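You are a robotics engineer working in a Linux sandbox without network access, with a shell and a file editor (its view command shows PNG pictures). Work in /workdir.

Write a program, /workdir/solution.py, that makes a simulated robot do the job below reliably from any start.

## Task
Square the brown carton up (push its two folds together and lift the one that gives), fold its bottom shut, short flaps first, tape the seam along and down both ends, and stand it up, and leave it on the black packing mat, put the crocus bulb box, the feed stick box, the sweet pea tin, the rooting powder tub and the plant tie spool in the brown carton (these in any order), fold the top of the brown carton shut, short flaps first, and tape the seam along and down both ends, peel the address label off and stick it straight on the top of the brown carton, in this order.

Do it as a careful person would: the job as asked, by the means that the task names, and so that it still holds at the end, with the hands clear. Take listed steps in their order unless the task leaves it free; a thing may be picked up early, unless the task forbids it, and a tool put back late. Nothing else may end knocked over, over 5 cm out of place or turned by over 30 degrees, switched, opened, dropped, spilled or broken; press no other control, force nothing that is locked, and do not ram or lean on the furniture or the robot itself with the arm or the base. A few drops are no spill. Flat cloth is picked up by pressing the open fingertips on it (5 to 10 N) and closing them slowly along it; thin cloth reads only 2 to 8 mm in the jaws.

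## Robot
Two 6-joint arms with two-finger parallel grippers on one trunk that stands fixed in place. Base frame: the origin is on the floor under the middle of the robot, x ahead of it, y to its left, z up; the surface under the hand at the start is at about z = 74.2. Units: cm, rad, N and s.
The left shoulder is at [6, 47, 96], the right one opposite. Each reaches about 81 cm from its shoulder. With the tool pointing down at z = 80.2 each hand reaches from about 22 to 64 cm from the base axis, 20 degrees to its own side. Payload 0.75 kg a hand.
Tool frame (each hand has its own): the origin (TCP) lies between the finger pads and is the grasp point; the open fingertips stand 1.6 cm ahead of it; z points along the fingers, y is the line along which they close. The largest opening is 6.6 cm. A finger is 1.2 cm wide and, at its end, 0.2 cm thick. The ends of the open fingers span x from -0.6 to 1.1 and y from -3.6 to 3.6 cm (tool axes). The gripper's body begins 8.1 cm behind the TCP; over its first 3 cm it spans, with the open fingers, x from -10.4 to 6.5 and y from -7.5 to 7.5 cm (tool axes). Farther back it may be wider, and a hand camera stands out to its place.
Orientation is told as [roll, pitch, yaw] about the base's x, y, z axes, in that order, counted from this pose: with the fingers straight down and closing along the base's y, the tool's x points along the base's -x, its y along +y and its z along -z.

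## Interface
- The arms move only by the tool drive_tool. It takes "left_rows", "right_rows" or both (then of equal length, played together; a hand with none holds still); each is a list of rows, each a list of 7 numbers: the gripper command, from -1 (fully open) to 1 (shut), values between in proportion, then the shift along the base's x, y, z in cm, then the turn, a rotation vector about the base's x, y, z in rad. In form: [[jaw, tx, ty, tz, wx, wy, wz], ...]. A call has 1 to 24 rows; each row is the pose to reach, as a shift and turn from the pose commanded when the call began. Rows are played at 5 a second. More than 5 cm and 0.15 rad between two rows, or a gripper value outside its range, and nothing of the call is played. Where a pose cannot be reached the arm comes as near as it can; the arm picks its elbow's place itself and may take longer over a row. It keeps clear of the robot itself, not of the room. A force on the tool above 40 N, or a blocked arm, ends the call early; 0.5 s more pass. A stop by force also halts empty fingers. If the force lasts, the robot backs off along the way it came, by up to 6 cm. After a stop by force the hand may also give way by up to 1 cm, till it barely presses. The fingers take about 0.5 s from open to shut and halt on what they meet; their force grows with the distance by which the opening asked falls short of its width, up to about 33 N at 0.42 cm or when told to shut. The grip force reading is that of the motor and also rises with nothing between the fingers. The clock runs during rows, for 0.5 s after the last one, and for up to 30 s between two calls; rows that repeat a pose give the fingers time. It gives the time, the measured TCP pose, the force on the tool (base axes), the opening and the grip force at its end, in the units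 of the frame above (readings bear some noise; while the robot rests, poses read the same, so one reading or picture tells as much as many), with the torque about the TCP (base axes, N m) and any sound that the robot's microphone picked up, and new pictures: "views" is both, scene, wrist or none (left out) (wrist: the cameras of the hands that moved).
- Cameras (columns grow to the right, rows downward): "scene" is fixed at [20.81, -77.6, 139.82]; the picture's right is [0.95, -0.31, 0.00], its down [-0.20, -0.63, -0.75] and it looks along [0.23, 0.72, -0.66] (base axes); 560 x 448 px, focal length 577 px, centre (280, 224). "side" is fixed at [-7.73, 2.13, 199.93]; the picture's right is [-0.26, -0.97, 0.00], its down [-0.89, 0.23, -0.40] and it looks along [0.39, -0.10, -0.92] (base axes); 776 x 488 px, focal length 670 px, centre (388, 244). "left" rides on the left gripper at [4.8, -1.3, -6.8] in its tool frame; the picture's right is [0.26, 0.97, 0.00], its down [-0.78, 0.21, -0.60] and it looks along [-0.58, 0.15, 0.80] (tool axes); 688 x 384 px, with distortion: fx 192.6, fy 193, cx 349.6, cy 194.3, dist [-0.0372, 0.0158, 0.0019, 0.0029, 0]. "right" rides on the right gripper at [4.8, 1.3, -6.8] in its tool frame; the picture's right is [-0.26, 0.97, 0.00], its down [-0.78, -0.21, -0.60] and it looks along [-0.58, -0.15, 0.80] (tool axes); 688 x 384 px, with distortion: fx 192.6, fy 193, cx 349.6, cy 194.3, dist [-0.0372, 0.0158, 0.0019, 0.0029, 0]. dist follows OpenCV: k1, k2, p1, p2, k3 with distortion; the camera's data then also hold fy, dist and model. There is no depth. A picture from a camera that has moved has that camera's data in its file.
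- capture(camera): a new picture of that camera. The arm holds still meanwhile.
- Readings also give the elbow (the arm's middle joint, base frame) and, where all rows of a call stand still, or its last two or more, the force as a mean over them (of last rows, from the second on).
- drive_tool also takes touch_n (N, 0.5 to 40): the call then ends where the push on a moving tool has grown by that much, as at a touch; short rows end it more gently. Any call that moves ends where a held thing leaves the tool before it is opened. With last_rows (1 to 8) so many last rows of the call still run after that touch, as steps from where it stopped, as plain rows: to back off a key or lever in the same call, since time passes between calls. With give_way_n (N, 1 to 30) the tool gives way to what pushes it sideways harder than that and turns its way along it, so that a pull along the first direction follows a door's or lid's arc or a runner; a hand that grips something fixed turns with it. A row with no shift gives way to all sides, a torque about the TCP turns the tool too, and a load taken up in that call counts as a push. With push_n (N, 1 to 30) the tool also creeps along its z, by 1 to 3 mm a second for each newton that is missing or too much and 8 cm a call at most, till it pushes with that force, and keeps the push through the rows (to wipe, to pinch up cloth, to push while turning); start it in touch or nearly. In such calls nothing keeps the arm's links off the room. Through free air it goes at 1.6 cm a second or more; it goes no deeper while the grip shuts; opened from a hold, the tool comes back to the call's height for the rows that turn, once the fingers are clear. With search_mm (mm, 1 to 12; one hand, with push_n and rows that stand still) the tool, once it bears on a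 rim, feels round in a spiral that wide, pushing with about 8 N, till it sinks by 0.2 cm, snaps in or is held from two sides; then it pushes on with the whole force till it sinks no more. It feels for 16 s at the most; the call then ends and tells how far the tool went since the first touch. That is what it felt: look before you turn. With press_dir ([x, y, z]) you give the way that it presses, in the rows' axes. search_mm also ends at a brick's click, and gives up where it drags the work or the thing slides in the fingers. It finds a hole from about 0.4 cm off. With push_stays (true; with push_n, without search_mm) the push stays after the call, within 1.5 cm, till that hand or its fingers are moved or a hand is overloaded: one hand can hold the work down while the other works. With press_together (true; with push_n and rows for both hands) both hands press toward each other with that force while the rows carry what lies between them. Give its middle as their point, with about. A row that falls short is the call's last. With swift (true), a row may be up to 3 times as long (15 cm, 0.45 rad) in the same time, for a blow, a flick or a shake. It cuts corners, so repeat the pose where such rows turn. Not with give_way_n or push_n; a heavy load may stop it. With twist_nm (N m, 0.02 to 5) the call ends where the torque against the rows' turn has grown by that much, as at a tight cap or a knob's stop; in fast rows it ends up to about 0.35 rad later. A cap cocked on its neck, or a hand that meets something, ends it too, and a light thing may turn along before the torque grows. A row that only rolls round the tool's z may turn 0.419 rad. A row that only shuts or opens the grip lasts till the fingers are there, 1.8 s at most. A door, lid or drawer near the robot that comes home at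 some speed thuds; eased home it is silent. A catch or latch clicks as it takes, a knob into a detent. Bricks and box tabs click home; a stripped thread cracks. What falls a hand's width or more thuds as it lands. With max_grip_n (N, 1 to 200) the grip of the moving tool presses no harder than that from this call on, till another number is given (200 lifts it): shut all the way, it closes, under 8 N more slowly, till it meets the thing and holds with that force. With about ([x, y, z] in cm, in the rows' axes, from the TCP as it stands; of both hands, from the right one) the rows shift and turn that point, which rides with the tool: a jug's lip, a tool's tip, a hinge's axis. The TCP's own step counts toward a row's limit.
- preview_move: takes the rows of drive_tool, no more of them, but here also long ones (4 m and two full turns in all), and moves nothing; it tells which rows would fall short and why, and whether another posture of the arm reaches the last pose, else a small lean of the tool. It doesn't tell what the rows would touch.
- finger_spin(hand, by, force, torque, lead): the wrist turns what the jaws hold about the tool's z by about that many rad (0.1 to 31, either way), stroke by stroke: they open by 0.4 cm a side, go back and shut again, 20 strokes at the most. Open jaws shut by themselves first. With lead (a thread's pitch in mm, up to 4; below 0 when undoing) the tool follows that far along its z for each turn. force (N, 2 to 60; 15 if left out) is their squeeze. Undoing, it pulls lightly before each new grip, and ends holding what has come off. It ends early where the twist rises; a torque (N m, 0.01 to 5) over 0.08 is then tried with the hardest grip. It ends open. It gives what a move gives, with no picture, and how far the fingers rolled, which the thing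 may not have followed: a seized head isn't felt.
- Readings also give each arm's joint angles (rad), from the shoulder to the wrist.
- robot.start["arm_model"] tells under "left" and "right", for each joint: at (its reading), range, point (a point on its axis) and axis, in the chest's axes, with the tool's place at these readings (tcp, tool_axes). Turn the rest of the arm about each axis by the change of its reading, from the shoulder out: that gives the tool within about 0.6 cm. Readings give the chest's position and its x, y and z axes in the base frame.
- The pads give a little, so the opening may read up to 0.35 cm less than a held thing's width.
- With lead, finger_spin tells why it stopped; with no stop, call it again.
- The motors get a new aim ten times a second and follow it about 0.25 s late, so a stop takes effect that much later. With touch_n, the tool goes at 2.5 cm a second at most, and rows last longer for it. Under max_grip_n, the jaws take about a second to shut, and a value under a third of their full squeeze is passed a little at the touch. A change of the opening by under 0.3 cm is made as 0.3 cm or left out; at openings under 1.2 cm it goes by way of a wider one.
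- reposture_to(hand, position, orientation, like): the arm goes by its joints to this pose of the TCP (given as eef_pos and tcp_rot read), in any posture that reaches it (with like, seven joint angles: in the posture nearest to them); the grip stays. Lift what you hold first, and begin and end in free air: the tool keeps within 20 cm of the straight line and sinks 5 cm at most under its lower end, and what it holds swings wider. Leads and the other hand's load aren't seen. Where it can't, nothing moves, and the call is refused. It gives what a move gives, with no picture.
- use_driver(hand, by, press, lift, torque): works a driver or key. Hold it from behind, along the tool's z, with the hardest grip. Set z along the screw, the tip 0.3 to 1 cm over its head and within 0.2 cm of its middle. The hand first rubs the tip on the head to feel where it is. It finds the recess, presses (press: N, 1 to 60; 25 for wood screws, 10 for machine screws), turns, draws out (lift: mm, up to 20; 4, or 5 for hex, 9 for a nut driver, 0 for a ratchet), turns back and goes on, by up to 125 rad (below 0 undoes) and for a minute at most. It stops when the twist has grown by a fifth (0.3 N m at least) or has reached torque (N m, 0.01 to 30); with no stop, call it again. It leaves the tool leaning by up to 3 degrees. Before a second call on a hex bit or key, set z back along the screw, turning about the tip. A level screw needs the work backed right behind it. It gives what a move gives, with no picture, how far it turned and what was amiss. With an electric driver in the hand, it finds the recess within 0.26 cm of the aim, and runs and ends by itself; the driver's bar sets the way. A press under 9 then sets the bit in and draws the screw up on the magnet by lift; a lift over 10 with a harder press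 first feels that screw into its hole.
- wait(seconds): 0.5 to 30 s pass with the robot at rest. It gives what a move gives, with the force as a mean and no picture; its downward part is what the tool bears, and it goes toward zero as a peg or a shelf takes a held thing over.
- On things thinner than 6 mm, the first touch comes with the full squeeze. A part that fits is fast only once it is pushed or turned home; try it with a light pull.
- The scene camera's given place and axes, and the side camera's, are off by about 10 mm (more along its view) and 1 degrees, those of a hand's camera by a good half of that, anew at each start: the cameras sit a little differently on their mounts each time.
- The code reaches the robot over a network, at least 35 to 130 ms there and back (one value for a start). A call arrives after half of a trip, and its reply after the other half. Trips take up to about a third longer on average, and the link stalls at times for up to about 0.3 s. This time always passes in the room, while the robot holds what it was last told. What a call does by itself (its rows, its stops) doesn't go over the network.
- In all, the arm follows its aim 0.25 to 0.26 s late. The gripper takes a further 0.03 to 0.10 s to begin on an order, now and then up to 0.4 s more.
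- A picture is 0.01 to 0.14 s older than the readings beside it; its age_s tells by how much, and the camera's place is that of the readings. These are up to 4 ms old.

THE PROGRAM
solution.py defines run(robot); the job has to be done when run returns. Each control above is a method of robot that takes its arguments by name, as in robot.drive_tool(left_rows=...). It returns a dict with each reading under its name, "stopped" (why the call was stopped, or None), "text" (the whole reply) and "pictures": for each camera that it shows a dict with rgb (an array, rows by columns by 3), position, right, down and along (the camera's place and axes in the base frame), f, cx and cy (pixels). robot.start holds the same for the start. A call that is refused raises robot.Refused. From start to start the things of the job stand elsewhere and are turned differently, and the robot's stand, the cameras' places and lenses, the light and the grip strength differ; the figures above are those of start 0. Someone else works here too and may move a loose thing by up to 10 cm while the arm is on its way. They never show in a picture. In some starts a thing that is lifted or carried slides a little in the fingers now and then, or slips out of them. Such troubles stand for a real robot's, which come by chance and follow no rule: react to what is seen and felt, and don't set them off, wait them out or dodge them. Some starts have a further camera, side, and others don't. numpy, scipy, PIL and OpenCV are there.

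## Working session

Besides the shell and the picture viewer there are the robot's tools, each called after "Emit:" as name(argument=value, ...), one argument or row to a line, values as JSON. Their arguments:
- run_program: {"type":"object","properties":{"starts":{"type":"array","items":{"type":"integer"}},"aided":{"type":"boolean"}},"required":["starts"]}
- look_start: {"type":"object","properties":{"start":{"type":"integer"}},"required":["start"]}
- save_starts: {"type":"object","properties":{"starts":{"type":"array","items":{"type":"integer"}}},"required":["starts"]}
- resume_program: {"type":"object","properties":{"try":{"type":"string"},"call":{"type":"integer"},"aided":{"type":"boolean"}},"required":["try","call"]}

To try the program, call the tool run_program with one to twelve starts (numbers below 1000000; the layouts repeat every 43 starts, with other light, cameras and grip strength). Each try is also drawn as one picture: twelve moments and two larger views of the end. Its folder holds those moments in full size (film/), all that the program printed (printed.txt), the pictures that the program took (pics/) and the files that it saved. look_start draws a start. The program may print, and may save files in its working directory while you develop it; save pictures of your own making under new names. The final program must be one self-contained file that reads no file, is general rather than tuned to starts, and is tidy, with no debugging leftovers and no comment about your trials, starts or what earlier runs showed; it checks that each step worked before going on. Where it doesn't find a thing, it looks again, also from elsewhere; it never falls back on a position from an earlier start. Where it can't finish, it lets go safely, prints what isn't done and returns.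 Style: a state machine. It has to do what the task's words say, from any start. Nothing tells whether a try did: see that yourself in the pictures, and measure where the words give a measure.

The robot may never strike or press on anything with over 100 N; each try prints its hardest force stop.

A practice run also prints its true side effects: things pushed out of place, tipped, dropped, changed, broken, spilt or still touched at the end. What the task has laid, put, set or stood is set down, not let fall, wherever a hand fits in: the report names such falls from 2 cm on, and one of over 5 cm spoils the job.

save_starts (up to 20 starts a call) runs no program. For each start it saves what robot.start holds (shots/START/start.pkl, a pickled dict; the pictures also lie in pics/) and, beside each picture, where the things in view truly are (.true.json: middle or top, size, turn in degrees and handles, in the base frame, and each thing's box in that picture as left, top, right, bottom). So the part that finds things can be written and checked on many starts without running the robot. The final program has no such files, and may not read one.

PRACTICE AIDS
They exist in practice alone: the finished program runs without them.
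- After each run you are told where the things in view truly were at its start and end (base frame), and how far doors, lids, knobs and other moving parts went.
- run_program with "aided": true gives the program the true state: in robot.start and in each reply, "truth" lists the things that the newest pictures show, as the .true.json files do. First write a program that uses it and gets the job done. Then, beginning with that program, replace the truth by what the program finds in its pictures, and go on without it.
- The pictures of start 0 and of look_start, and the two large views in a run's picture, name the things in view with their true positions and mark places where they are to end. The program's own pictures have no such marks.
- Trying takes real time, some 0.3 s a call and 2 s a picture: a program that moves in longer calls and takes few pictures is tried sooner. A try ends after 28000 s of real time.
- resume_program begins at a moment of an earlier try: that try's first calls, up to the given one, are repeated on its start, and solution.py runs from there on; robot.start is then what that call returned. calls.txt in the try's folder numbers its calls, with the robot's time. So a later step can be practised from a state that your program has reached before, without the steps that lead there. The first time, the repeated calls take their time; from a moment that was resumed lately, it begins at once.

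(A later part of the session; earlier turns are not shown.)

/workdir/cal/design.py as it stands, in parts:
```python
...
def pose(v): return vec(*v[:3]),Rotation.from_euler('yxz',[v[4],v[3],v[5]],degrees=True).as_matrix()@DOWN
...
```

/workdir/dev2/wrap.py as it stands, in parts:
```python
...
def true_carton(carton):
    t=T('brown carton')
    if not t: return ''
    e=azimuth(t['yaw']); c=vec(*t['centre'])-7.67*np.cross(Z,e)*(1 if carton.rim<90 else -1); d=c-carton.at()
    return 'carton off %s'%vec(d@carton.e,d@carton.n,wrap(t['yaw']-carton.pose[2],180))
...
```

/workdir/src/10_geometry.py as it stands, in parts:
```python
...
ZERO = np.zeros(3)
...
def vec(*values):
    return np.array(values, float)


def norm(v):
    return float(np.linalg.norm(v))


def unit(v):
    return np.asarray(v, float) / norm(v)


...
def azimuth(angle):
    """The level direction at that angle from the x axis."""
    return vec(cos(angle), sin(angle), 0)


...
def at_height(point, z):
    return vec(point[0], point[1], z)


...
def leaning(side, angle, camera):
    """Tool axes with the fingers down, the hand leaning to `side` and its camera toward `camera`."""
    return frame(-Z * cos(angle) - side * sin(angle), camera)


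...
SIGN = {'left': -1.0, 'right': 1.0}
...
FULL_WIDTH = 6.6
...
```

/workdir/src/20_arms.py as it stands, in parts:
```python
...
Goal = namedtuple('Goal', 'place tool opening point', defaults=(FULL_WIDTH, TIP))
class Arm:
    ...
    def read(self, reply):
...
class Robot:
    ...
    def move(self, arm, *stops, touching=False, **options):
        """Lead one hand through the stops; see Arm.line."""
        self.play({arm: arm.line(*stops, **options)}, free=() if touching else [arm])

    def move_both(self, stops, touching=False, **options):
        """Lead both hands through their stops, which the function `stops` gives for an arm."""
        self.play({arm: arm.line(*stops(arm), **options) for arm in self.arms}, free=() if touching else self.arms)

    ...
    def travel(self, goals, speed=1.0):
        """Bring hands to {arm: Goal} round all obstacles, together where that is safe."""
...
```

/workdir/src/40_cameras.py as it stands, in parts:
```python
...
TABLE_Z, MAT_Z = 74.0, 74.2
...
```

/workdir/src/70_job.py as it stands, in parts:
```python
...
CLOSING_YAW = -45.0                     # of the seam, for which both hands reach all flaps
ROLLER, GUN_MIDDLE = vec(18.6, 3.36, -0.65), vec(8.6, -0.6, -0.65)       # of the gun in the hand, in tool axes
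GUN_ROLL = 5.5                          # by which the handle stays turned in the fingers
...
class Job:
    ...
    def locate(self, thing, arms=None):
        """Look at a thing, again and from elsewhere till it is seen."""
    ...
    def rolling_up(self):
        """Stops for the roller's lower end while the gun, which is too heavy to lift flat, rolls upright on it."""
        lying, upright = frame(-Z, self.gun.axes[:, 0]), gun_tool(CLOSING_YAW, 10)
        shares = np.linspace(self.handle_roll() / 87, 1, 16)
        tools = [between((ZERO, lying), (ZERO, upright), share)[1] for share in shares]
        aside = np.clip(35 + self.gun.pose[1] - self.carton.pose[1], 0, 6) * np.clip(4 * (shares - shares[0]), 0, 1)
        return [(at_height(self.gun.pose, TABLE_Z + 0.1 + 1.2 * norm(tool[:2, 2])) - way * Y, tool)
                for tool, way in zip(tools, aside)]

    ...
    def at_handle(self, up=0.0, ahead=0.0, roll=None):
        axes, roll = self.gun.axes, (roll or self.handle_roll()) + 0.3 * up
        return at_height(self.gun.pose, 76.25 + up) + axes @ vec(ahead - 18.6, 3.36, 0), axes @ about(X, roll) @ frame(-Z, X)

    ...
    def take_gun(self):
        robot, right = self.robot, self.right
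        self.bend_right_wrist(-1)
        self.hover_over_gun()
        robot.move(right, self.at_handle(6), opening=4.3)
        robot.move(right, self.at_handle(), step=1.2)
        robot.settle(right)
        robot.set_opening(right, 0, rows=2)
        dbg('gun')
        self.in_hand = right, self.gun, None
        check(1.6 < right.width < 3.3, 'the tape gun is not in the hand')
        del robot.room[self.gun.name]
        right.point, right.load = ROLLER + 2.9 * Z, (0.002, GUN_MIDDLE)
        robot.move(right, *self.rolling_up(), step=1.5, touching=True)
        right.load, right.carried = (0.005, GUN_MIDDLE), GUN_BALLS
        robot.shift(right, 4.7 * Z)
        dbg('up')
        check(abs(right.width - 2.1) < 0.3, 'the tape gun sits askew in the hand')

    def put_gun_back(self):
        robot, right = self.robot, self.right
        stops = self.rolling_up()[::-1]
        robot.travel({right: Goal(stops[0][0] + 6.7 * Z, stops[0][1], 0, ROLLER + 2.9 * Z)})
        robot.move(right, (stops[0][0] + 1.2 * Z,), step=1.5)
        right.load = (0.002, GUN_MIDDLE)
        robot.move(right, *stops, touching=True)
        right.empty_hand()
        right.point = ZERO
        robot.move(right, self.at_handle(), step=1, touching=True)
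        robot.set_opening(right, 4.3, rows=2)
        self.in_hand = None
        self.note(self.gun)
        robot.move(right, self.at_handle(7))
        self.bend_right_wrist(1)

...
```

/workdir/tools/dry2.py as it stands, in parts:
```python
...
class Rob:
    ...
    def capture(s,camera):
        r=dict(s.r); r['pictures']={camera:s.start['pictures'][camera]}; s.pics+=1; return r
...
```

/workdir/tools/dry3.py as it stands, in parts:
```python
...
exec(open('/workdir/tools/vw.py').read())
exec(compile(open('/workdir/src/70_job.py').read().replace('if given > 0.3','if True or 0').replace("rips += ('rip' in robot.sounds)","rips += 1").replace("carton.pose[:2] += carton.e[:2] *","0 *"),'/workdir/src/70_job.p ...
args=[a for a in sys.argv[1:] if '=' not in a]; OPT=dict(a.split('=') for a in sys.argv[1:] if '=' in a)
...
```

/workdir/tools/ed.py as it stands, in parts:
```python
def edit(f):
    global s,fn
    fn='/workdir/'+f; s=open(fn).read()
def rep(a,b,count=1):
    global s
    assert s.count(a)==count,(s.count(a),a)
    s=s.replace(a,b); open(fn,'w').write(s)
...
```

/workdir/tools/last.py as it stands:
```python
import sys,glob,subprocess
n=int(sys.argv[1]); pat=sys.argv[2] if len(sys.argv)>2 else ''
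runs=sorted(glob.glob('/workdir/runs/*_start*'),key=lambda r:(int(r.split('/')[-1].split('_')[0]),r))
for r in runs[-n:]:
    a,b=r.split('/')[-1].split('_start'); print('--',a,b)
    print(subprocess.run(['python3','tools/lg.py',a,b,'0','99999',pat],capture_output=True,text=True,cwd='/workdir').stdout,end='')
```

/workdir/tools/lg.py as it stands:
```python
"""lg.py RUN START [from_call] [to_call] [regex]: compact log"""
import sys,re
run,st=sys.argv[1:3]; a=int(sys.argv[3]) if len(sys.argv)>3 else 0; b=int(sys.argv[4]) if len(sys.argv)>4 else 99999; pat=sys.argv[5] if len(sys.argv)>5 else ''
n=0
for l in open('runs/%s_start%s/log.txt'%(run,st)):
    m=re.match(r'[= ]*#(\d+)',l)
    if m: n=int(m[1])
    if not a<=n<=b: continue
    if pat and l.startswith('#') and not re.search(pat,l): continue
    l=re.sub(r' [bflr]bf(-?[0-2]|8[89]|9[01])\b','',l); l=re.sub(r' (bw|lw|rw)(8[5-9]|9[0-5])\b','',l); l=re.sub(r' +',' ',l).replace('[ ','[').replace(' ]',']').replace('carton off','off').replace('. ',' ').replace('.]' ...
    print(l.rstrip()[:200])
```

```bash
cd /workdir && cat tools/ed.py && cat > tmp/e.py <<'EOF'
exec(open('tools/ed.py').read()); edit('src/70_job.py')
rep("vec(18.6, 3.36, -0.65), vec(8.6, -0.6, -0.65)","vec(18.6, 3.36, -0.8), vec(8.6, -0.6, -0.8)")
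rep("76.25 + up","76.1 + up")
rep("""        return [(at_height(self.gun.pose, TABLE_Z + 0.1 + 1.2 * norm(tool[:2, 2])) - way * Y, tool)
                for tool, way in zip(tools, aside)]""",
"""        pressed = 0.7 * np.clip(np.arange(15, -1, -1) / 4, 0, 1)
        return [(at_height(self.gun.pose, TABLE_Z + 0.1 + 1.2 * norm(tool[:2, 2]) - down) - way * Y, tool)
                for tool, way, down in zip(tools, aside, pressed)]""")
rep("""ROLLER + 2.9 * Z, (0.002, GUN_MIDDLE)
        robot.move(right, *self.rolling_up(), step=1.5, touching=True)""","""ROLLER + 2.9 * Z, (0.003, ZERO)
        robot.move(right, *self.rolling_up(), touching=True)""")
rep("right.load = (0.002, GUN_MIDDLE)","right.load = (0.003, ZERO)")
EOF
python3 tmp/e.py && ./mk -r 144 seal FIRST=x_seal tmp/look.py
```

```text
def edit(f):
    global s,fn
    fn='/workdir/'+f; s=open(fn).read()
def rep(a,b,count=1):
    global s
    assert s.count(a)==count,(s.count(a),a)
    s=s.replace(a,b); open(fn,'w').write(s)
def cut(a,b,new):
    "replace from a up to (not including) b"
    global s
    assert s.count(a)==1,(s.count(a),a)
    i=s.index(a); j=s.index(b,i+len(a)) if b else len(s)
    s=s[:i]+new+s[j:]; open(fn,'w').write(s)
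144_start119 130; 144_start43 185; 144_start44 110; 144_start46 197; 144_start48 157; 144_start50 173; 144_start52 109; 144_start53 129; 144_start54 108; 144_start56 113; 144_start58 124; 144_start90 161; 
```

Emit:
resume_program(
  try="144_start54",
  call=108,
  aided=true,
)

```text
start 54: the program ran to its end; ended at 324 s after 69 calls; force stops 0; side effects: sw gun is still touched; picture: runs/167_start54/film.png
truly, at the start (base frame, cm): brown carton middle [33.7, -2.2, 74.4], turned -74.0 degrees; black packing mat top [38.5, -7.0, 74.2], turned 90.0 degrees; crocus bulb box middle [32.8, 30.0, 76.0], turned 114.0 degrees; brown carton inside top [29.4, -3.4, 82.0], turned -74.0 degrees; feed stick box middle [41.5, 19.4, 75.2], turned 166.0 degrees; sweet pea tin middle [56.0, 31.2, 75.1], turned 73.0 degrees; rooting powder tub middle [57.5, 20.6, 76.0], turned -120.0 degrees; plant tie spool middle [56.3, 9.5, 76.0], turned 111.0 degrees; address label middle [64.1, -21.3, 81.5], turned -87.0 degrees; hanging planter middle [57.0, 41.0, 121.1], turned 90.0 degrees; brown carton back wall middle [37.7, -16.6, 75.3], turned to 178.0 degrees (shut 90.0, open 0.0); brown carton back bottom flap middle [29.1, -19.0, 75.3], turned to 0.0 degrees (shut 90.0, open 0.0); brown carton front bottom flap middle [25.1, -4.6, 74.4], turned to 0.0 degrees (shut 90.0, open 0.0); brown carton left wall middle [32.7, 1.2, 75.0], turned to 2.0 degrees (shut 90.0, open 0.0); brown carton back top flap middle [46.3, -14.2, 75.3], turned to 0.0 degrees (shut 90.0, open 0.0); brown carton left bottom flap middle [24.5, -1.1, 75.0], turned to 0.0 degrees (shut 90.0, open 0.0)
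truly, at the end (base frame, cm): brown carton middle [42.0, -6.6, 86.8], turned 138.0 degrees; crocus bulb box middle [32.8, 30.0, 76.0], turned 114.0 degrees; brown carton inside top [36.8, -12.3, 91.3], turned 138.0 degrees; feed stick box middle [41.5, 19.4, 75.2], turned 166.0 degrees; sweet pea tin middle [56.0, 31.2, 75.1], turned 73.0 degrees; rooting powder tub middle [57.5, 20.6, 76.0], turned -120.0 degrees; plant tie spool middle [56.3, 9.5, 76.0], turned 111.0 degrees; address label middle [64.1, -21.3, 81.5], turned -87.0 degrees; red tape gun middle [58.2, -31.1, 112.2], turned 134.0 degrees; brown carton right wall middle [28.3, -4.6, 86.8], turned to 87.4 degrees (shut 90.0, open 0.0); brown carton right bottom flap middle [31.0, -7.3, 91.2], turned to 95.1 degrees (shut 90.0, open 0.0); brown carton right top flap middle [28.3, -4.6, 78.4], turned to 0.0 degrees (shut 90.0, open 0.0); brown carton front bottom flap middle [39.4, -9.5, 91.9], turned to 90.4 degrees (shut 90.0, open 0.0); brown carton back bottom flap middle [33.7, -14.8, 91.9], turned to 90.3 degrees (shut 90.0, open 0.0); brown carton back wall middle [31.2, -17.6, 86.8], turned to 92.6 degrees (shut 90.0, open 0.0); brown carton left bottom flap middle [42.1, -16.9, 91.3], turned to 93.7 degrees (shut 90.0, open 0.0)
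truly, parts that move: brown carton back wall turns from 90 (shut) to 0 (open) degrees: 178 at the start, 92.5 to 178 on the way, 92.6 at the end; brown carton back bottom flap turns from 90 (shut) to 0 (open) degrees: 0 at the start, -0.9 to 90.5 on the way, 90.3 at the end; brown carton front bottom flap turns from 90 (shut) to 0 (open) degrees: 0 at the start, 0 to 90.4 on the way, 90.4 at the end; brown carton left wall turns from 90 (shut) to 0 (open) degrees: 2 at the start, 2 to 87.5 on the way, 87.4 at the end; brown carton back top flap turns from 90 (shut) to 0 (open) degrees: 0 at the start, 0 to 7 on the way, 7 at the end; brown carton left bottom flap turns from 90 (shut) to 0 (open) degrees: 0 at the start, 0 to 93.7 on the way, 93.7 at the end; brown carton right bottom flap turns from 90 (shut) to 0 (open) degrees: 95.2 at the start, 95.1 to 95.2 on the way, 95.1 at the end; brown carton right wall turns from 90 (shut) to 0 (open) degrees: 87.4 at the start, 87.4 to 87.5 on the way, 87.4 at the end
12:52:50 end #177 t324 real 101
```

Emit:
resume_program(
  try="144_start52",
  call=109,
  aided=true,
)

```text
start 52: the program ran to its end; ended at 318 s after 69 calls; force stops 0; side effects: sw gun is still touched; picture: runs/168_start52/film.png
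truly, at the start (base frame, cm): brown carton middle [43.5, 0.5, 74.4], turned -90.0 degrees; black packing mat top [43.5, -7.0, 74.2], turned 90.0 degrees; crocus bulb box middle [34.0, 24.7, 76.0], turned 116.0 degrees; brown carton inside top [39.0, 0.5, 82.0], turned -90.0 degrees; feed stick box middle [46.3, 31.3, 75.2], turned -90.0 degrees; sweet pea tin middle [55.9, 26.1, 75.1], turned -70.0 degrees; rooting powder tub middle [63.9, 21.2, 76.0], turned -90.0 degrees; plant tie spool middle [64.1, 12.9, 76.0], turned -165.0 degrees; address label middle [66.5, -17.0, 81.5], turned -90.0 degrees; hanging planter middle [62.0, 41.0, 121.1], turned 90.0 degrees; brown carton back bottom flap middle [34.6, -14.5, 75.3], turned to 0.0 degrees (shut 90.0, open 0.0); brown carton back wall middle [43.5, -14.5, 75.3], turned to 178.0 degrees (shut 90.0, open 0.0); brown carton front bottom flap middle [34.6, 0.5, 74.4], turned to 0.0 degrees (shut 90.0, open 0.0); brown carton left bottom flap middle [35.0, 4.0, 75.0], turned to 0.0 degrees (shut 90.0, open 0.0); brown carton left wall middle [43.5, 4.0, 75.0], turned to 2.0 degrees (shut 90.0, open 0.0); brown carton back top flap middle [52.4, -14.5, 75.3], turned to 0.0 degrees (shut 90.0, open 0.0)
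truly, at the end (base frame, cm): brown carton middle [44.5, -5.9, 86.8], turned 138.0 degrees; black packing mat top [43.5, -7.0, 74.2], turned 90.0 degrees; crocus bulb box middle [34.0, 24.7, 76.0], turned 116.0 degrees; brown carton inside top [39.3, -11.7, 91.3], turned 138.0 degrees; feed stick box middle [46.3, 31.3, 75.2], turned -90.0 degrees; sweet pea tin middle [55.9, 26.1, 75.1], turned -70.0 degrees; rooting powder tub middle [63.9, 21.2, 76.0], turned -90.0 degrees; plant tie spool middle [64.1, 12.9, 76.0], turned -165.0 degrees; address label middle [66.5, -17.0, 81.5], turned -90.0 degrees; red tape gun middle [59.7, -31.5, 112.3], turned 138.0 degrees; brown carton right wall middle [30.8, -4.0, 86.8], turned to 87.8 degrees (shut 90.0, open 0.0); brown carton right bottom flap middle [33.5, -6.6, 91.3], turned to 94.0 degrees (shut 90.0, open 0.0); brown carton right top flap middle [30.8, -4.0, 78.4], turned to 0.0 degrees (shut 90.0, open 0.0); brown carton front bottom flap middle [41.9, -8.8, 91.9], turned to 90.5 degrees (shut 90.0, open 0.0); brown carton back bottom flap middle [36.3, -14.2, 91.9], turned to 90.3 degrees (shut 90.0, open 0.0); brown carton back wall middle [33.8, -17.0, 86.8], turned to 92.2 degrees (shut 90.0, open 0.0)
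truly, parts that move: brown carton back bottom flap turns from 90 (shut) to 0 (open) degrees: 0 at the start, -1.4 to 90.5 on the way, 90.3 at the end; brown carton back wall turns from 90 (shut) to 0 (open) degrees: 178 at the start, 92.2 to 178 on the way, 92.2 at the end; brown carton front bottom flap turns from 90 (shut) to 0 (open) degrees: 0 at the start, 0 to 90.5 on the way, 90.5 at the end; brown carton left bottom flap turns from 90 (shut) to 0 (open) degrees: 0 at the start, 0 to 96 on the way, 95.9 at the end; brown carton left wall turns from 90 (shut) to 0 (open) degrees: 2 at the start, 2 to 87.8 on the way, 87.8 at the end; brown carton back top flap turns from 90 (shut) to 0 (open) degrees: 0 at the start, 0 to 0 on the way, 0 at the end; brown carton right bottom flap turns from 90 (shut) to 0 (open) degrees: 96.7 at the start, 94 to 96.7 on the way, 94 at the end; brown carton right wall turns from 90 (shut) to 0 (open) degrees: 87.4 at the start, 87.4 to 87.8 on the way, 87.8 at the end
12:55:03 end #178 t318 real 99
```

Emit:
resume_program(
  try="144_start44",
  call=110,
  aided=true,
)

```text
start 44: the program ran to its end; ended at 325 s after 70 calls; force stops 0; side effects: sw gun is still touched; sw gun does not stay where it was left; picture: runs/169_start44/film.png
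truly, at the start (base frame, cm): brown carton middle [43.5, -4.5, 74.4], turned -90.0 degrees; black packing mat top [43.5, -12.0, 74.2], turned 90.0 degrees; crocus bulb box middle [33.4, 26.6, 76.0], turned -2.0 degrees; brown carton inside top [39.0, -4.5, 82.0], turned -90.0 degrees; feed stick box middle [45.0, 17.5, 75.2], turned -87.0 degrees; sweet pea tin middle [54.8, 19.4, 75.1], turned -78.0 degrees; rooting powder tub middle [63.9, 13.9, 76.0], turned 16.0 degrees; plant tie spool middle [47.3, 27.4, 76.0], turned 109.0 degrees; address label middle [66.5, -22.0, 81.5], turned -90.0 degrees; brown carton back bottom flap middle [34.6, -19.5, 75.3], turned to 0.0 degrees (shut 90.0, open 0.0); brown carton front bottom flap middle [34.6, -4.5, 74.4], turned to 0.0 degrees (shut 90.0, open 0.0); brown carton back wall middle [43.5, -19.5, 75.3], turned to 178.0 degrees (shut 90.0, open 0.0); brown carton left bottom flap middle [35.0, -1.0, 75.0], turned to 0.0 degrees (shut 90.0, open 0.0); brown carton left wall middle [43.5, -1.0, 75.0], turned to 2.0 degrees (shut 90.0, open 0.0); brown carton back top flap middle [52.4, -19.5, 75.3], turned to 0.0 degrees (shut 90.0, open 0.0); brown carton front top flap middle [52.4, -4.5, 74.4], turned to 0.0 degrees (shut 90.0, open 0.0)
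truly, at the end (base frame, cm): brown carton middle [44.5, -5.0, 86.8], turned 137.0 degrees; black packing mat top [43.5, -12.0, 74.2], turned 90.0 degrees; crocus bulb box middle [33.4, 26.6, 76.0], turned -2.0 degrees; brown carton inside top [39.3, -10.6, 91.3], turned 137.0 degrees; feed stick box middle [45.0, 17.5, 75.2], turned -87.0 degrees; sweet pea tin middle [54.8, 19.4, 75.1], turned -78.0 degrees; rooting powder tub middle [63.9, 13.9, 76.0], turned 16.0 degrees; plant tie spool middle [47.3, 27.4, 76.0], turned 109.0 degrees; address label middle [66.5, -22.0, 81.5], turned -90.0 degrees; red tape gun middle [59.3, -31.2, 112.3], turned 153.0 degrees; brown carton right wall middle [30.9, -2.7, 86.8], turned to 87.5 degrees (shut 90.0, open 0.0); brown carton right bottom flap middle [33.6, -5.4, 91.3], turned to 93.9 degrees (shut 90.0, open 0.0); brown carton right top flap middle [30.9, -2.7, 78.4], turned to -0.0 degrees (shut 90.0, open 0.0); brown carton front bottom flap middle [41.9, -7.8, 91.9], turned to 90.4 degrees (shut 90.0, open 0.0); brown carton back bottom flap middle [36.2, -13.0, 91.9], turned to 90.2 degrees (shut 90.0, open 0.0); brown carton back wall middle [33.6, -15.8, 86.8], turned to 92.5 degrees (shut 90.0, open 0.0)
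truly, parts that move: brown carton back bottom flap turns from 90 (shut) to 0 (open) degrees: 0 at the start, -1.4 to 90.4 on the way, 90.2 at the end; brown carton front bottom flap turns from 90 (shut) to 0 (open) degrees: 0 at the start, 0 to 90.5 on the way, 90.4 at the end; brown carton back wall turns from 90 (shut) to 0 (open) degrees: 178 at the start, 92.3 to 178 on the way, 92.5 at the end; brown carton left bottom flap turns from 90 (shut) to 0 (open) degrees: 0 at the start, 0 to 94.8 on the way, 94.7 at the end; brown carton left wall turns from 90 (shut) to 0 (open) degrees: 2 at the start, 2 to 87.7 on the way, 87.5 at the end; brown carton back top flap turns from 90 (shut) to 0 (open) degrees: 0 at the start, 0 to 0 on the way, 0 at the end; brown carton front top flap turns from 90 (shut) to 0 (open) degrees: 0 at the start, 0 to 2.4 on the way, 2.4 at the end; brown carton right bottom flap turns from 90 (shut) to 0 (open) degrees: 94 at the start, 93.9 to 94 on the way, 93.9 at the end
12:57:10 end #180 t325 real 95
```

Emit:
resume_program(
  try="144_start48",
  call=157,
  aided=true,
)

```text
start 48: the program ran to its end; ended at 398 s after 67 calls; force stops 0; side effects: sw gun is still touched; picture: runs/170_start48/film.png
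truly, at the start (base frame, cm): brown carton middle [34.9, -6.2, 74.4], turned -96.0 degrees; black packing mat top [38.5, -12.0, 74.2], turned 90.0 degrees; crocus bulb box middle [30.2, 16.4, 76.0], turned -65.0 degrees; brown carton inside top [30.5, -5.8, 82.0], turned -96.0 degrees; feed stick box middle [44.6, 15.3, 75.3], turned 50.0 degrees; sweet pea tin middle [55.5, -7.7, 75.2], turned -153.0 degrees; rooting powder tub middle [55.2, 12.7, 76.0], turned 79.0 degrees; plant tie spool middle [56.0, 2.3, 76.1], turned -165.0 degrees; address label middle [59.4, -24.1, 81.5], turned -99.0 degrees; brown carton back wall middle [33.4, -21.2, 75.3], turned to 178.0 degrees (shut 90.0, open 0.0); brown carton back bottom flap middle [24.6, -20.3, 75.3], turned to 0.0 degrees (shut 90.0, open 0.0); brown carton left wall middle [35.2, -2.7, 75.0], turned to 2.0 degrees (shut 90.0, open 0.0); brown carton back top flap middle [42.3, -22.0, 75.3], turned to 0.0 degrees (shut 90.0, open 0.0); brown carton left bottom flap middle [26.8, -1.9, 75.0], turned to 0.0 degrees (shut 90.0, open 0.0); brown carton front bottom flap middle [26.0, -5.4, 74.4], turned to 0.0 degrees (shut 90.0, open 0.0); brown carton left top flap middle [43.7, -3.6, 75.0], turned to 0.0 degrees (shut 90.0, open 0.0)
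truly, at the end (base frame, cm): brown carton middle [42.1, -6.6, 86.8], turned 135.0 degrees; black packing mat top [38.5, -12.0, 74.2], turned 90.0 degrees; crocus bulb box middle [36.1, 25.0, 76.0], turned -36.0 degrees; brown carton inside top [36.7, -12.1, 91.3], turned 135.0 degrees; feed stick box middle [44.6, 15.3, 75.3], turned 50.0 degrees; sweet pea tin middle [41.9, 34.3, 75.1], turned -20.0 degrees; rooting powder tub middle [55.2, 12.7, 76.0], turned 79.0 degrees; plant tie spool middle [56.3, 2.2, 76.1], turned -163.0 degrees; address label middle [59.4, -24.1, 81.5], turned -99.0 degrees; red tape gun middle [56.8, -33.0, 112.2], turned 129.0 degrees; brown carton right wall middle [28.7, -4.2, 86.8], turned to 90.0 degrees (shut 90.0, open 0.0); brown carton right bottom flap middle [31.4, -6.9, 91.2], turned to 95.5 degrees (shut 90.0, open 0.0); brown carton right top flap middle [28.8, -4.2, 78.4], turned to 0.3 degrees (shut 90.0, open 0.0); brown carton front bottom flap middle [39.4, -9.3, 91.9], turned to 90.7 degrees (shut 90.0, open 0.0); brown carton back bottom flap middle [33.9, -14.8, 91.9], turned to 90.4 degrees (shut 90.0, open 0.0); brown carton back wall middle [31.2, -17.5, 86.8], turned to 90.0 degrees (shut 90.0, open 0.0)
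truly, parts that move: brown carton back wall turns from 90 (shut) to 0 (open) degrees: 178 at the start, 89.9 to 178 on the way, 90 at the end; brown carton back bottom flap turns from 90 (shut) to 0 (open) degrees: 0 at the start, -1.4 to 90.7 on the way, 90.4 at the end; brown carton left wall turns from 90 (shut) to 0 (open) degrees: 2 at the start, 2 to 90.1 on the way, 90 at the end; brown carton back top flap turns from 90 (shut) to 0 (open) degrees: 0 at the start, 0 to 0 on the way, 0 at the end; brown carton left bottom flap turns from 90 (shut) to 0 (open) degrees: 0 at the start, 0 to 95.5 on the way, 95.5 at the end; brown carton front bottom flap turns from 90 (shut) to 0 (open) degrees: 0 at the start, 0 to 90.7 on the way, 90.7 at the end; brown carton left top flap turns from 90 (shut) to 0 (open) degrees: 0 at the start, 0 to 0 on the way, 0 at the end; brown carton right bottom flap turns from 90 (shut) to 0 (open) degrees: 96 at the start, 94.4 to 96 on the way, 95.5 at the end
12:59:14 end #224 t398 real 93
```

```bash
cd /workdir && python3 tools/last.py 4 'rel|lag|heard|FAIL|tilt'
```

```text
-- 167 54
== #108 t198 r0 x_seal
 #111 MOVED brown carton by [-0.7 -0.7 0 1 0] in seal>fold_long_flaps
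#132 tilt -30 61 l[-0.2 0.1 0.4] F[-1 2 19] w6.6 r[-0.3 -0.1 -0.8] F[0 0 -10] w2.1 _[41.9 -6.7 86.8] y138 t90 lbf93 rbf95 rtf0
#lags 11.799999999999995 [0 -1 -1 -1 -1 1 4 6]
 #145 heard rip
#146 [13.3 0.4 -2.7] rel [13.5 1.6 -3.5 -28.3 -2.7] F [-5 -5 -3] w2.06 off [0.2 -1.1 -0.1]
 #147 heard rip
#148 [12.3 0.6 0.7] rel [12.5 1.8 -0.2 -28.2 -2.7] F [-5 -6 -4] w2.10 off [0.2 -1.1 -0.1]
 #149 heard rrip
 #150 heard rip
#151 [3.5 0.4 1.8] rel [3.5 0.7 1.3 -3.8 -0.1] F [4 4 4] w2.06 off [0.2 -1.1 -0.1]
 #154 heard rrrip
#155 [-9.1 0.5 1.7] rel [-8.6 0.8 1.5 25.5 -0.7] F [4 -4 4] w2.10 off [0.2 -1 -0.1]
 #158 heard rip
#159 [-15.1 0.3 -0.5] rel [-14.5 0 -0.4 61.5 0.4] F [5 -5 -2] w2.10 off [0.2 -0.7 -0.1]
#lags 12.699999999999998 [-2 -1 0 3 6]
 #166 heard rip
#167 [-12.9 0.5 -0.7] rel [-13.7 0.2 -0.9 60.8 -0] F [6 -5 -2] w2.10 off [1.1 -0.7 -0.1]
 #168 heard rip
#169 [-12.4 0.2 -3.7] rel [-13.2 -0.6 -4.2 60.2 1.7] F [6 -3 -2] w1.99 off [1.1 -0.7 -0.1]
 #170 heard snap
end #177 t324 real 101
-- 168 52
== #109 t194 r0 x_seal
#133 tilt -30 67 l[0 0.1 0.4] F[0 0 19] w6.6 r[-0.2 0 -0.8] F[1 0 -10] w2.2 _[44.4 -6 86.8] y138 t90 lbf95 rbf96
#lags 11.799999999999995 [-2 -3 -2 -1 -2 -1 1 4]
 #146 heard rip
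#147 [13.1 0.4 -2.7] rel [13.6 -0.4 -3.2 -28.1 0.1] F [-4 -5 -2] w2.19 off [-0.1 0.4 1.9]
 #148 heard rip
#149 [12.3 0.5 0.9] rel [12.8 -0.3 0.3 -28.1 0.1] F [-6 -5 -3] w2.19 off [-0.1 0.4 1.9]
 #150 heard rrip
 #151 heard rip
#152 [3.6 0.3 1.7] rel [3.8 -0.5 1.3 -3.8 0.5] F [3 5 6] w2.19 off [-0.1 0.4 1.9]
 #155 heard rrrip
#156 [-9 0.5 1.8] rel [-8.4 -0.1 1.4 24.7 0.2] F [4 -4 5] w2.19 off [-0.2 0.4 1.9]
 #159 heard rip
#160 [-14.9 0.6 -0.6] rel [-14.3 -0.2 -0.8 67 0.7] F [6 -5 -2] w2.19 off [-0.1 0.5 1.9]
#lags 12.699999999999998 [-2 0 2 5 8]
 #167 heard rip
#168 [-12.9 0.5 -0.6] rel [-13.4 -0.6 -1.2 65.6 1.5] F [7 -5 -2] w2.19 off [0.7 0.6 1.9]
 #169 heard rip
#170 [-12.5 0.4 -3.6] rel [-13.2 -0.9 -4.3 65.2 1.9] F [5 -4 -2] w2.20 off [0.7 0.6 1.9]
 #171 heard snap
end #178 t318 real 99
-- 169 44
== #110 t198 r0 x_seal
#134 tilt -30 67 l[-0.1 0.1 0.2] F[0 1 18] w6.6 r[-0.1 -0.2 -0.5] F[0 0 -9] w2.1 _[44.5 -5.1 86.8] y137 t90 lbf94 rbf93
#lags 11.799999999999995 [-1 -1 -1 -1 -1 0 3 6]
 #147 heard rip
#148 [13.2 0.3 -2.7] rel [13.4 -0.3 -3.5 -28.7 -0.4] F [-4 -6 -2] w2.08 off [-0.1 -0.2 2]
 #149 heard rip
#150 [12.6 0.4 0.8] rel [12.8 0.1 0 -28.1 -1.3] F [-5 -6 -4] w2.08 off [-0.1 -0.2 2]
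 #151 heard rip
 #152 heard rip
#153 [3.4 0.3 1.8] rel [3.1 0 1.4 -5.1 0] F [2 4 6] w2.06 off [-0.1 -0.2 2]
 #156 heard rrrip
#157 [-9.1 0.7 1.9] rel [-9.2 0.4 1.4 24 0.4] F [4 -4 4] w2.06 off [-0.1 -0.1 2]
 #160 heard rip
#161 [-15 0.3 -0.4] rel [-14.6 0 -0.7 67 1.3] F [7 -5 -1] w2.06 off [-0.1 0.1 2]
#lags 12.399999999999997 [0 0 -1 2 4 7]
 #169 heard rip
#170 [-13.3 0.3 -0.6] rel [-14.1 -0.4 -1.4 65.1 2.1] F [7 -5 -2] w2.08 off [0.5 0.1 2]
 #171 heard rip
#172 [-12.4 0.4 -3.6] rel [-13.2 -0.5 -4.5 65.2 2.6] F [6 -4 -2] w2.10 off [0.5 0.1 2]
 #173 heard snap
end #180 t325 real 95
-- 170 48
== #157 t273 r0 x_seal
 #160 MOVED brown carton by [-0.8 -0.8 0 0 0] in seal>fold_long_flaps
#180 tilt -30 61 l[-0.3 0.2 0.3] F[0 0 18] w6.6 r[-0.3 -0.2 -0.7] F[-1 1 -8] w2.1 _[42 -6.7 86.8] y135 t90 lbf95 rbf95
#lags 11.799999999999995 [0 -1 0 -1 0 0 2 5]
 #193 heard rip
#194 [13.2 0.4 -3] rel [13.6 -0.1 -3.6 -29.3 -0.6] F [-5 -5 -3] w2.10 off [0.1 -0.1 0.7]
 #195 heard rip
#196 [12.5 0.5 0.7] rel [13.1 0.1 -0.1 -28.5 -0.6] F [-5 -6 -3] w2.10 off [0.1 -0.1 0.7]
 #197 heard rrip
 #198 heard rip
#199 [3.5 0.4 1.7] rel [3.7 -0.3 1.3 -4.7 0.4] F [3 5 4] w2.06 off [0.2 0 0.7]
 #201 heard rip
 #202 heard rrrip
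#203 [-9.1 0.6 1.7] rel [-8.4 0 1.4 24.4 0.5] F [5 -4 4] w2.06 off [0.1 0 0.7]
 #206 heard rip
#207 [-14.9 0.5 -0.6] rel [-14.3 0.1 -0.7 60.2 -0.2] F [8 -5 -3] w2.10 off [0.1 0.2 0.7]
#lags 12.699999999999998 [-3 -2 -1 2 5]
 #214 heard rip
#215 [-13 0.4 -0.7] rel [-13.5 -0.4 -1 59.6 0.6] F [7 -4 -2] w2.10 off [1.1 0.3 0.7]
 #216 heard rip
 #217 MOVED brown carton by [-0.1 0.9 0 0 0] in seal>tape_seam>tape_end
#217 [-12.4 0.5 -3.9] rel [-13 -0.6 -4.4 58.9 1.1] F [5 -4 -1] w2.10 off [1 0.3 0.7]
 #218 heard snap
end #224 t398 real 93
```

```bash
cd /workdir && python3 -c "
import cv2,numpy as np,glob
ims=[cv2.imread(f) for f in sorted(glob.glob('runs/16[789]_*/ends.png')+glob.glob('runs/170_*/ends.png'))]
cv2.imwrite('tmp/a.png',np.hstack(ims))"; ls runs/170_start48; grep -h -B12 'did not slide' runs/144_*/log.txt | cut -c1-220 | head -60
```

```text
calls.txt
ends.png
film
film.png
fit169_carton.png
fit173_tape.png
gun.txt
log.txt
pics
printed.txt
solution.py
states.pkl
times.pkl
  #176 heard rrrip
  #179 heard rip
  #180 heard rip
  #183 MOVED brown carton by [ 0.9 -0.5  0.   0.   0. ] in seal>tape_seam>tape_end
  #187 MOVED brown carton by [ 0.7 -0.6  0.   1.   0. ] in seal>tape_seam>tape_end
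  #191 MOVED brown carton by [ 0.7 -0.6  0.   0.   0. ] in seal>tape_seam>tape_end
seal: the tape does not stick to an end wall
  #198 heard snap
#214 see carton [ 42.  -14.  -44.1  -2.2  90.   90.   59.8  86.8] q1.6 moved 3.8 carton off [-0.3 -0.1  1.1]_[47.  -8.3 86.8] y137 t90 bbf90 bw88 fbf90 lbf94 lw91 rbf93 rw91
  #216 MOVED brown carton by [ 1.  3.  0. 12.  0.] in seal>straighten>slide_carton
#220 see carton [ 44.4 -12.2 -32.2   1.1  90.   90.   58.   73.9] q1.5 moved 5.2 carton off [-0.8  0.1  1.2]_[47.7 -5.1 86.8] y149 t90 bbf90 bw88 fbf90 lbf94 lw91 rbf93 rw91
#224 see carton [ 44.1 -12.1 -31.3  -2.5  90.   90.  113.7 106.3] q1.6 moved 0.3 carton off [-0.5  0.1  0.3]_[47.7 -5.1 86.8] y149 t90 bbf90 bw88 fbf90 lbf94 lw91 rbf93 rw91
seal: the carton did not slide along
#235 see carton [ 44.  -11.9 -32.   -2.8  90.   90.  118.3 109.6] q1.7 moved 0.2 carton off [-0.3  0.   1. ]_[47.7 -5.1 86.8] y149 t90 bbf90 bw88 fbf90 lbf94 lw91 rbf93 rw91
#241 see carton [ 44.5 -12.4 -31.4   2.1  90.   90.   58.8  69.8] q1.5 moved 5.4 carton off [-1.  -0.   1.4]_[47.4 -5.2 86.8] y150 t90 bbf90 bw88 fbf90 lbf94 lw91 rbf93 rw91
#245 see carton [ 44.  -12.2 -30.5  -3.   90.   90.  111.6 104.6] q1.6 moved 0.5 carton off [-0.5  0.1  0.5]_[47.4 -5.2 86.8] y150 t90 bbf90 bw88 fbf90 lbf94 lw91 rbf93 rw91
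seal: the carton did not slide along
#256 see carton [ 43.9 -12.  -31.   -2.7  90.   90.  111.  107.4] q1.6 moved 0.2 carton off [-0.3 -0.   1. ]_[47.4 -5.2 86.8] y150 t90 bbf90 bw88 fbf90 lbf94 lw91 rbf93 rw91
#262 see carton [ 43.6 -12.2 -33.5  -1.9  90.   90.   58.1  74.3] q1.3 moved 4.6 carton off [-0.8  0.2  2.5]_[47.  -5.  86.8] y149 t90 bbf90 bw88 fbf90 lbf94 lw91 rbf93 rw91
seal: the carton did not slide along
#273 see carton [ 43.3 -11.8 -31.6  -2.5  90.   90.  110.9 106. ] q1.6 moved 0.5 carton off [-0.3  0.   0.6]_[47.  -5.  86.8] y149 t90 bbf90 bw88 fbf90 lbf94 lw91 rbf93 rw91
#279 see carton [ 44.7 -12.3 -31.8   4.6  90.   90.   58.1  63.8] q1.4 moved 5.6 carton off [-1.3 -0.1  2.8]_[47.3 -5.  86.8] y151 t90 bbf90 bw88 fbf90 lbf94 lw91 rbf93 rw91
#283 see carton [ 44.  -12.  -29.6  -2.7  90.   90.  118.7 109.7] q1.6 moved 0.8 carton off [-0.5  0.1  0.6]_[47.3 -5.  86.8] y151 t90 bbf90 bw88 fbf90 lbf94 lw91 rbf93 rw91
seal: the carton did not slide along
--
  #470 heard rip
  #471 heard rrip
  #472 heard rip
  #475 heard rrrrip
  #482 MOVED brown carton by [ 1.1 -0.8  0.   0.   0. ] in seal>tape_seam>tape_end
  #485 MOVED brown carton by [ 0.8 -0.5  0.   0.   0. ] in seal>tape_seam>tape_end
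  #488 MOVED brown carton by [ 0.8 -0.5  0.   0.   0. ] in seal>tape_seam>tape_end
  #488 heard snap
seal: the tape does not stick to an end wall
#513 see carton [ 43.6 -11.2 -36.5   0.1  90.   90.  -15.9 104.5] q1.5 moved 4.3 carton off [-0.1 -0.1  1.5]_[47.9 -4.9 86.8] y145 t90 bbf90 bw89 fbf90 lbf95 lw90 rbf93 rw90
  #515 MOVED brown carton by [-2.  -0.9  0.   4.   0. ] in seal>straighten>slide_carton
#519 see carton [ 41.7 -12.2 -33.1  -0.1  90.   90.  -18.6  89.9] q1.5 moved 4.7 carton off [-0.1 -0.1  2.1]_[45.5 -5.6 86.8] y149 t90 bbf90 bw89 fbf90 lbf94 lw90 rbf93 rw90
seal: the carton did not slide along
--
  #208 heard rrrip
  #211 heard rip
  #212 heard rip
  #215 MOVED brown carton by [ 0.8 -0.6  0.   0.   0. ] in seal>tape_seam>tape_end
  #220 MOVED brown carton by [ 0.9 -0.7  0.   0.   0. ] in seal>tape_seam>tape_end
  #225 MOVED brown carton by [ 0.8 -0.5  0.   0.   0. ] in seal>tape_seam>tape_end
seal: the tape does not stick to an end wall
  #230 heard snap
#246 see carton [ 42.2 -14.  -43.9  -2.7  90.   90.   -7.6 104. ] q1.5 moved 3.5 carton off [-0.8  0.1  0.9]_[46.9 -7.8 86.8] y137 t90 bbf90 bw87 fbf90 lbf94 lw92 rbf94 rw92
  #248 MOVED brown carton by [ 1.5  2.7  0.  14.   0. ] in seal>straighten>slide_carton
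#252 see carton [ 45.3 -12.5 -31.1  -1.   90.   90.  -19.2  78.8] q1.5 moved 6.1 carton off [-1.   0.3  2.1]_[48.3 -5.  86.8] y151 t90 bbf90 bw87 fbf90 lbf94 lw92 rbf94 rw92
#256 see carton [ 45.1 -12.3 -29.7  -2.4  90.   90.  132.8 102.5] q1.6 moved 0.3 carton off [-0.8  0.3  0.7]_[48.3 -5.  86.8] y151 t90 bbf90 bw87 fbf90 lbf94 lw92 rbf94 rw92
seal: the carton did not slide along
#267 see carton [ 45.  -12.3 -30.4  -3.6  90.   90.  120.5 110.5] q1.6 moved 0.1 carton off [-0.6  0.3  1.4]_[48.3 -5.  86.8] y151 t90 bbf90 bw87 fbf90 lbf94 lw92 rbf94 rw92
#273 see carton [ 44.3 -12.5 -32.9  -1.8  90.   90.  -24.3 108.2] q1.5 moved 5.2 carton off [-1.1  0.2  1.9]_[47.5 -5.2 86.8] y149 t90 bbf90 bw87 fbf90 lbf93 lw92 rbf94 rw92
#277 see carton [ 44.2 -12.4 -31.3  -2.4  90.   90.  128.4 105.2] q1.6 moved 0.2 carton off [-0.8  0.2  0.3]_[47.5 -5.2 86.8] y149 t90 bbf90 bw87 fbf90 lbf93 lw92 rbf94 rw92
seal: the carton did not slide along
#288 see carton [ 44.  -12.3 -31.6  -3.8  90.   90.  119.4 110.6] q1.6 moved 0.2 carton off [-0.6  0.2  0.6]_[47.5 -5.2 86.8] y149 t90 bbf90 bw87 fbf90 lbf93 lw92 rbf94 rw92
#294 see carton [ 44.1 -12.3 -32.6  -2.   90.   90.  -23.5 105.7] q1.5 moved 5.0 carton off [-1.   0.2  1.6]_[47.4 -5.  86.8] y149 t90 bbf90 bw87 fbf90 lbf93 lw92 rbf94 rw92
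seal: the carton did not slide along
#305 see carton [ 43.8 -12.1 -31.9  -3.9  90.   90.  119.2 109.9] q1.6 moved 0.4 carton off [-0.6  0.3  0.9]_[47.4 -5.  86.8] y149 t90 bbf90 bw87 fbf90 lbf93 lw92 rbf94 rw92
```

View /workdir/tmp/a.png

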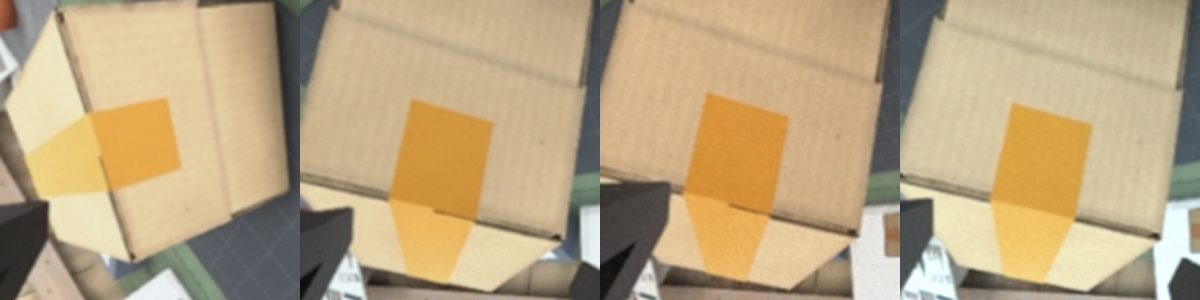

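```bash
cd /workdir && cat > tmp/x7.py <<'EOF'
def x_slide(self):
    robot,carton=self.robot,self.carton
    self.locate(carton)
    start=carton.pose[:3].copy(); end=start+vec(-2,2,0)
    def on_wall(arm, share, force=0.0, out=0.0, up=0.0):
        x, y, yaw = start + (end - start) * [share ** 2, share ** 2, share * (2 - share)]
        along, side = azimuth(yaw), azimuth(yaw - 90 * SIGN[arm.side])
        lean = np.interp(yaw, (CLOSING_YAW, 15), (34, 18))
        return (vec(x, y, carton.rim - 2.5 + up) + (8.4 + out) * side - 4 * along,
                leaning(unit(side - along), lean, side) if arm is self.left else leaning(side, 26, side), -force * side)
    robot.travel({arm: Goal(*on_wall(arm, 0, 0, 3, 4)[:2], 0 if arm is self.left else FULL_WIDTH) for arm in robot.arms})
    for steps in ([(0, 0, 2.5, 1), (0, 0, 0.7)],[(0, 2)],[(0,6)],[(0,10)],[(share, 10) for share in np.linspace(0, 1, 14)],[(1, 2), (1, 0, 1), (1, 0, 3, 1), (1, 0, 5, 6)]):
        robot.move_both(lambda arm: [on_wall(arm, *step) for step in steps], touching=True, step=9)
        LINK.capture(camera='scene'); print('#',LINK.n,steps[-1],*[(a.at-a.wanted)@carton.axes for a in robot.arms],true_carton(carton))
        LINK.capture(camera='left')
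    return 'done'
EOF
./mk -r 144 put_gun_away FIRST=x_slide tmp/x7.py; ./mk -r 144 turn_over FIRST=x_slide tmp/x7.py;  grep -c 'straighten>slide' runs/144_*/log.txt
```

```text
144_start119 207; 144_start43 231; 144_start46 272; 144_start52 403; 144_start53 203; 144_start54 223; 144_start58 207; 144_start90 305; 144_start119 223; 144_start43 247; 144_start46 288; 144_start52 418; 144_start53 219; 144_start54 238; 144_start58 222; 144_start90 320; runs/144_start119/log.txt:1
runs/144_start43/log.txt:0
runs/144_start44/log.txt:2
runs/144_start46/log.txt:1
runs/144_start48/log.txt:3
runs/144_start50/log.txt:2
runs/144_start52/log.txt:3
runs/144_start53/log.txt:1
runs/144_start54/log.txt:2
runs/144_start56/log.txt:3
runs/144_start58/log.txt:1
runs/144_start90/log.txt:2
```

```bash
cd /workdir && for s in 119 46 53 58 90 54; do echo "-- $s"; grep -B3 -A3 'straighten>slide' runs/144_start$s/log.txt | cut -c1-170 | head -8; done; ./mk -r 144 seal FIRST=x_slide tmp/x7.py
```

```text
-- 119
#142 see carton [ 36.6 -14.8 -28.2   5.6  90.   90.    7.4  90. ] q1.6 moved 3.2 carton off [-0.7 -0.6 -0.8]_[39.5 -8.3 87.1] y151 t90 bbf53 fbf3 ftf1 lbf93 rbf123 rtf0 r
seal: a long flap has sprung up
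#153 see carton [ 35.5 -14.7 -30.8   2.   90.   90.    8.9 111.4] q1.6 moved 1.1 carton off [-0.  -0.3  0.8]_[39.2 -8.3 86.8] y150 t90 bbf53 bw92 fbf3 lbf93 lw87 rbf95 rw
  #155 MOVED brown carton by [  3.8   2.6  -0.3 -16.    0. ] in seal>straighten>slide_carton
#159 see carton [ 38.4 -11.  -45.3   1.2  90.   90.    9.6  56. ] q1.6 moved 1.4 carton off [-0.3 -0.5  0.3]_[43.3 -5.7 86.8] y135 t90 bbf53 bw92 fbf3 lbf93 lw87 rbf95 rw
  #162 MOVED brown carton by [-1.5 -1.2  0.   1.   0. ] in seal>fold_long_flaps
#171 see carton [ 37.9 -13.2 -43.9  -1.8  90.   90.  156.2  90. ] q1.6 moved 1.2 carton off [-1.1 -0.7  1.9]_[41.8 -7.2 86.8] y138 t90 bbf90 bw87 fbf89 lbf94 rbf95 rtf0 r
-- 46
#209 see carton [ 36.9 -14.4 -31.8   5.7  90.   90.   14.   90. ] q1.4 moved 2.3 carton off [-0.2 -0.1  0.8]_[40.6 -7.8 86.9] y149 t90 bbf53 bw92 fbf8 lbf94 rbf122 rtf0 r
seal: a long flap has sprung up
#220 see carton [ 35.9 -14.3 -31.3   2.4  90.   90.   11.  115.5] q1.6 moved 1.0 carton off [0.3 0.4 0.3]_[40.3 -7.5 86.8] y149 t90 bbf53 bw92 fbf8 lbf94 lw87 rbf96 rw87
  #222 MOVED brown carton by [  3.    3.1  -0.1 -14.    0. ] in seal>straighten>slide_carton
#226 see carton [ 37.8 -10.4 -45.1   1.7  90.   90.   10.5  54.3] q1.5 moved 0.5 carton off [0.1 0.4 0.1]_[43.6 -4.7 86.8] y135 t90 bbf53 bw92 fbf8 lbf94 lw87 rbf95 rw87
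  #229 MOVED brown carton by [-1.3 -1.3  0.   1.   0. ] in seal>fold_long_flaps
#238 see carton [ 37.8 -12.8 -44.3   2.5  90.   90.  157.8  90. ] q1.6 moved 1.8 carton off [-1.5  0.2  0.3]_[42.2 -6.1 86.8] y136 t90 bbf90 bw87 fbf90 lbf94 rbf95 rtf0 r
-- 53
seal: a long flap has sprung up
  #145 MOVED brown carton by [-2.1  0.2  0.   2.   0. ] in free_hands>draw_back
#152 see carton [ 35.6 -14.1 -34.    0.5  90.   90.    9.8  68.3] q1.6 moved 2.3 carton off [ 0.3 -0.1  0. ]_[40.1 -8.  86.8] y146 t90 bbf53 bw91 fbf5 lbf95 lw88 rbf93 rw
  #154 MOVED brown carton by [  3.7   2.7   0.  -11.    0. ] in seal>straighten>slide_carton
#158 see carton [ 38.  -10.5 -45.2   1.2  90.   90.    5.7  58. ] q1.6 moved 0.7 carton off [0.4 0.1 0.2]_[43.8 -5.3 86.8] y135 t90 bbf53 bw92 fbf5 lbf95 lw87 rbf93 rw87
  #161 MOVED brown carton by [-1.5 -1.2  0.   2.   0. ] in seal>fold_long_flaps
#170 see carton [ 37.7 -12.5 -44.   -0.5  90.   90.  152.7  90. ] q1.7 moved 1.2 carton off [-0.6 -0.1  1. ]_[42.4 -6.6 86.8] y137 t90 bbf90 bw87 fbf90 ftf1 lbf95 rbf93 r
-- 58
seal: a long flap has sprung up
  #140 MOVED brown carton by [-0.9  0.  -0.1  1.   0. ] in free_hands>draw_back
#147 see carton [ 37.5 -13.3 -33.    1.1  90.   90.   10.   68.7] q1.6 moved 1.5 carton off [ 0.  -0.4  0. ]_[41.5 -7.2 86.8] y147 t90 bbf53 bw91 fbf8 lbf94 lw88 rbf95 rw
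  #149 MOVED brown carton by [  4.4   2.3   0.  -12.    0. ] in seal>straighten>slide_carton
#153 see carton [ 40.5  -9.9 -45.2   1.8  90.   90.    9.9  54.7] q1.5 moved 0.1 carton off [ 0.3 -0.3  0.2]_[45.9 -4.9 86.8] y135 t90 bbf53 bw92 fbf8 lbf94 lw87 rbf95 rw
  #156 MOVED brown carton by [-1.3 -1.2  0.   1.   0. ] in seal>fold_long_flaps
#165 see carton [ 40.2 -11.9 -45.2  -1.4  90.   90.  146.7  90. ] q1.7 moved 1.2 carton off [-0.5 -0.4  0.2]_[44.9 -6.4 86.8] y135 t90 bbf90 bw88 fbf90 ftf1 lbf101 rbf95 
-- 90
seal: a long flap has sprung up
  #177 MOVED brown carton by [-2.   0.5  0.   4.   0. ] in free_hands>draw_back
#184 see carton [ 35.7 -14.2 -32.5   1.3  90.   90.    4.3  58.8] q1.6 moved 1.4 carton off [0.5 0.1 0.5]_[40.2 -7.8 86.8] y148 t90 bbf53 bw91 fbf2 lbf95 lw88 rbf94 rw88
  #186 MOVED brown carton by [  3.8   2.3   0.  -13.    0. ] in seal>straighten>slide_carton
#190 see carton [ 38.1 -10.8 -44.8   2.4  90.   90.    5.8  55.7] q1.6 moved 1.0 carton off [ 0.4  0.2 -0.2]_[44.  -5.5 86.8] y135 t90 bbf53 bw92 fbf2 lbf95 lw87 rbf94 rw
  #193 MOVED brown carton by [-1.4 -1.3  0.   1.   0. ] in seal>fold_long_flaps
  #195 MOVED brown carton by [-0.4 -1.   0.   8.   0. ] in seal>fold_long_flaps
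--
-- 54
seal: the tape does not stick along the seam
  #151 REACH left  row 1 (row 1: the arm can't take that pose from this posture; short by 0.0 cm and 0.105 rad)
#169 see carton [ 36.6 -12.9 -41.5  -1.7  90.   90.  120.8  56. ] q1.7 moved 0.6 carton off [-0.3 -0.3  0.5]_[41.2 -7.2 86.8] y139 t90 bbf53 btf1 bw87 fbf53 lbf93 lw92 rb
  #171 MOVED brown carton by [ 1.4  2.4  0.  -3.   0. ] in seal>straighten>slide_carton
#175 see carton [ 38.2 -10.9 -44.6  -1.5  90.   90.  124.5  55.3] q1.7 moved 1.2 carton off [-0.4 -0.3 -0.4]_[43.1 -5.4 86.8] y135 t90 bbf53 btf1 bw87 fbf53 lbf93 lw92 rb
  #180 MOVED brown carton by [ 0.7 -1.   0.   0.   0. ] in seal>fold_long_flaps
#187 see carton [ 39.1 -11.9 -45.7  -0.9  90.   90.  157.9  90. ] q1.7 moved 2.1 carton off [-0.5 -0.5  0.7]_[43.9 -6.4 86.8] y135 t90 bbf90 bw87 fbf90 lbf94 rbf95 rtf0 r
--
144_start119 130; 144_start43 185; 144_start44 110; 144_start46 197; 144_start48 157; 144_start50 173; 144_start52 109; 144_start53 129; 144_start54 108; 144_start56 113; 144_start58 124; 144_start90 161; 
```

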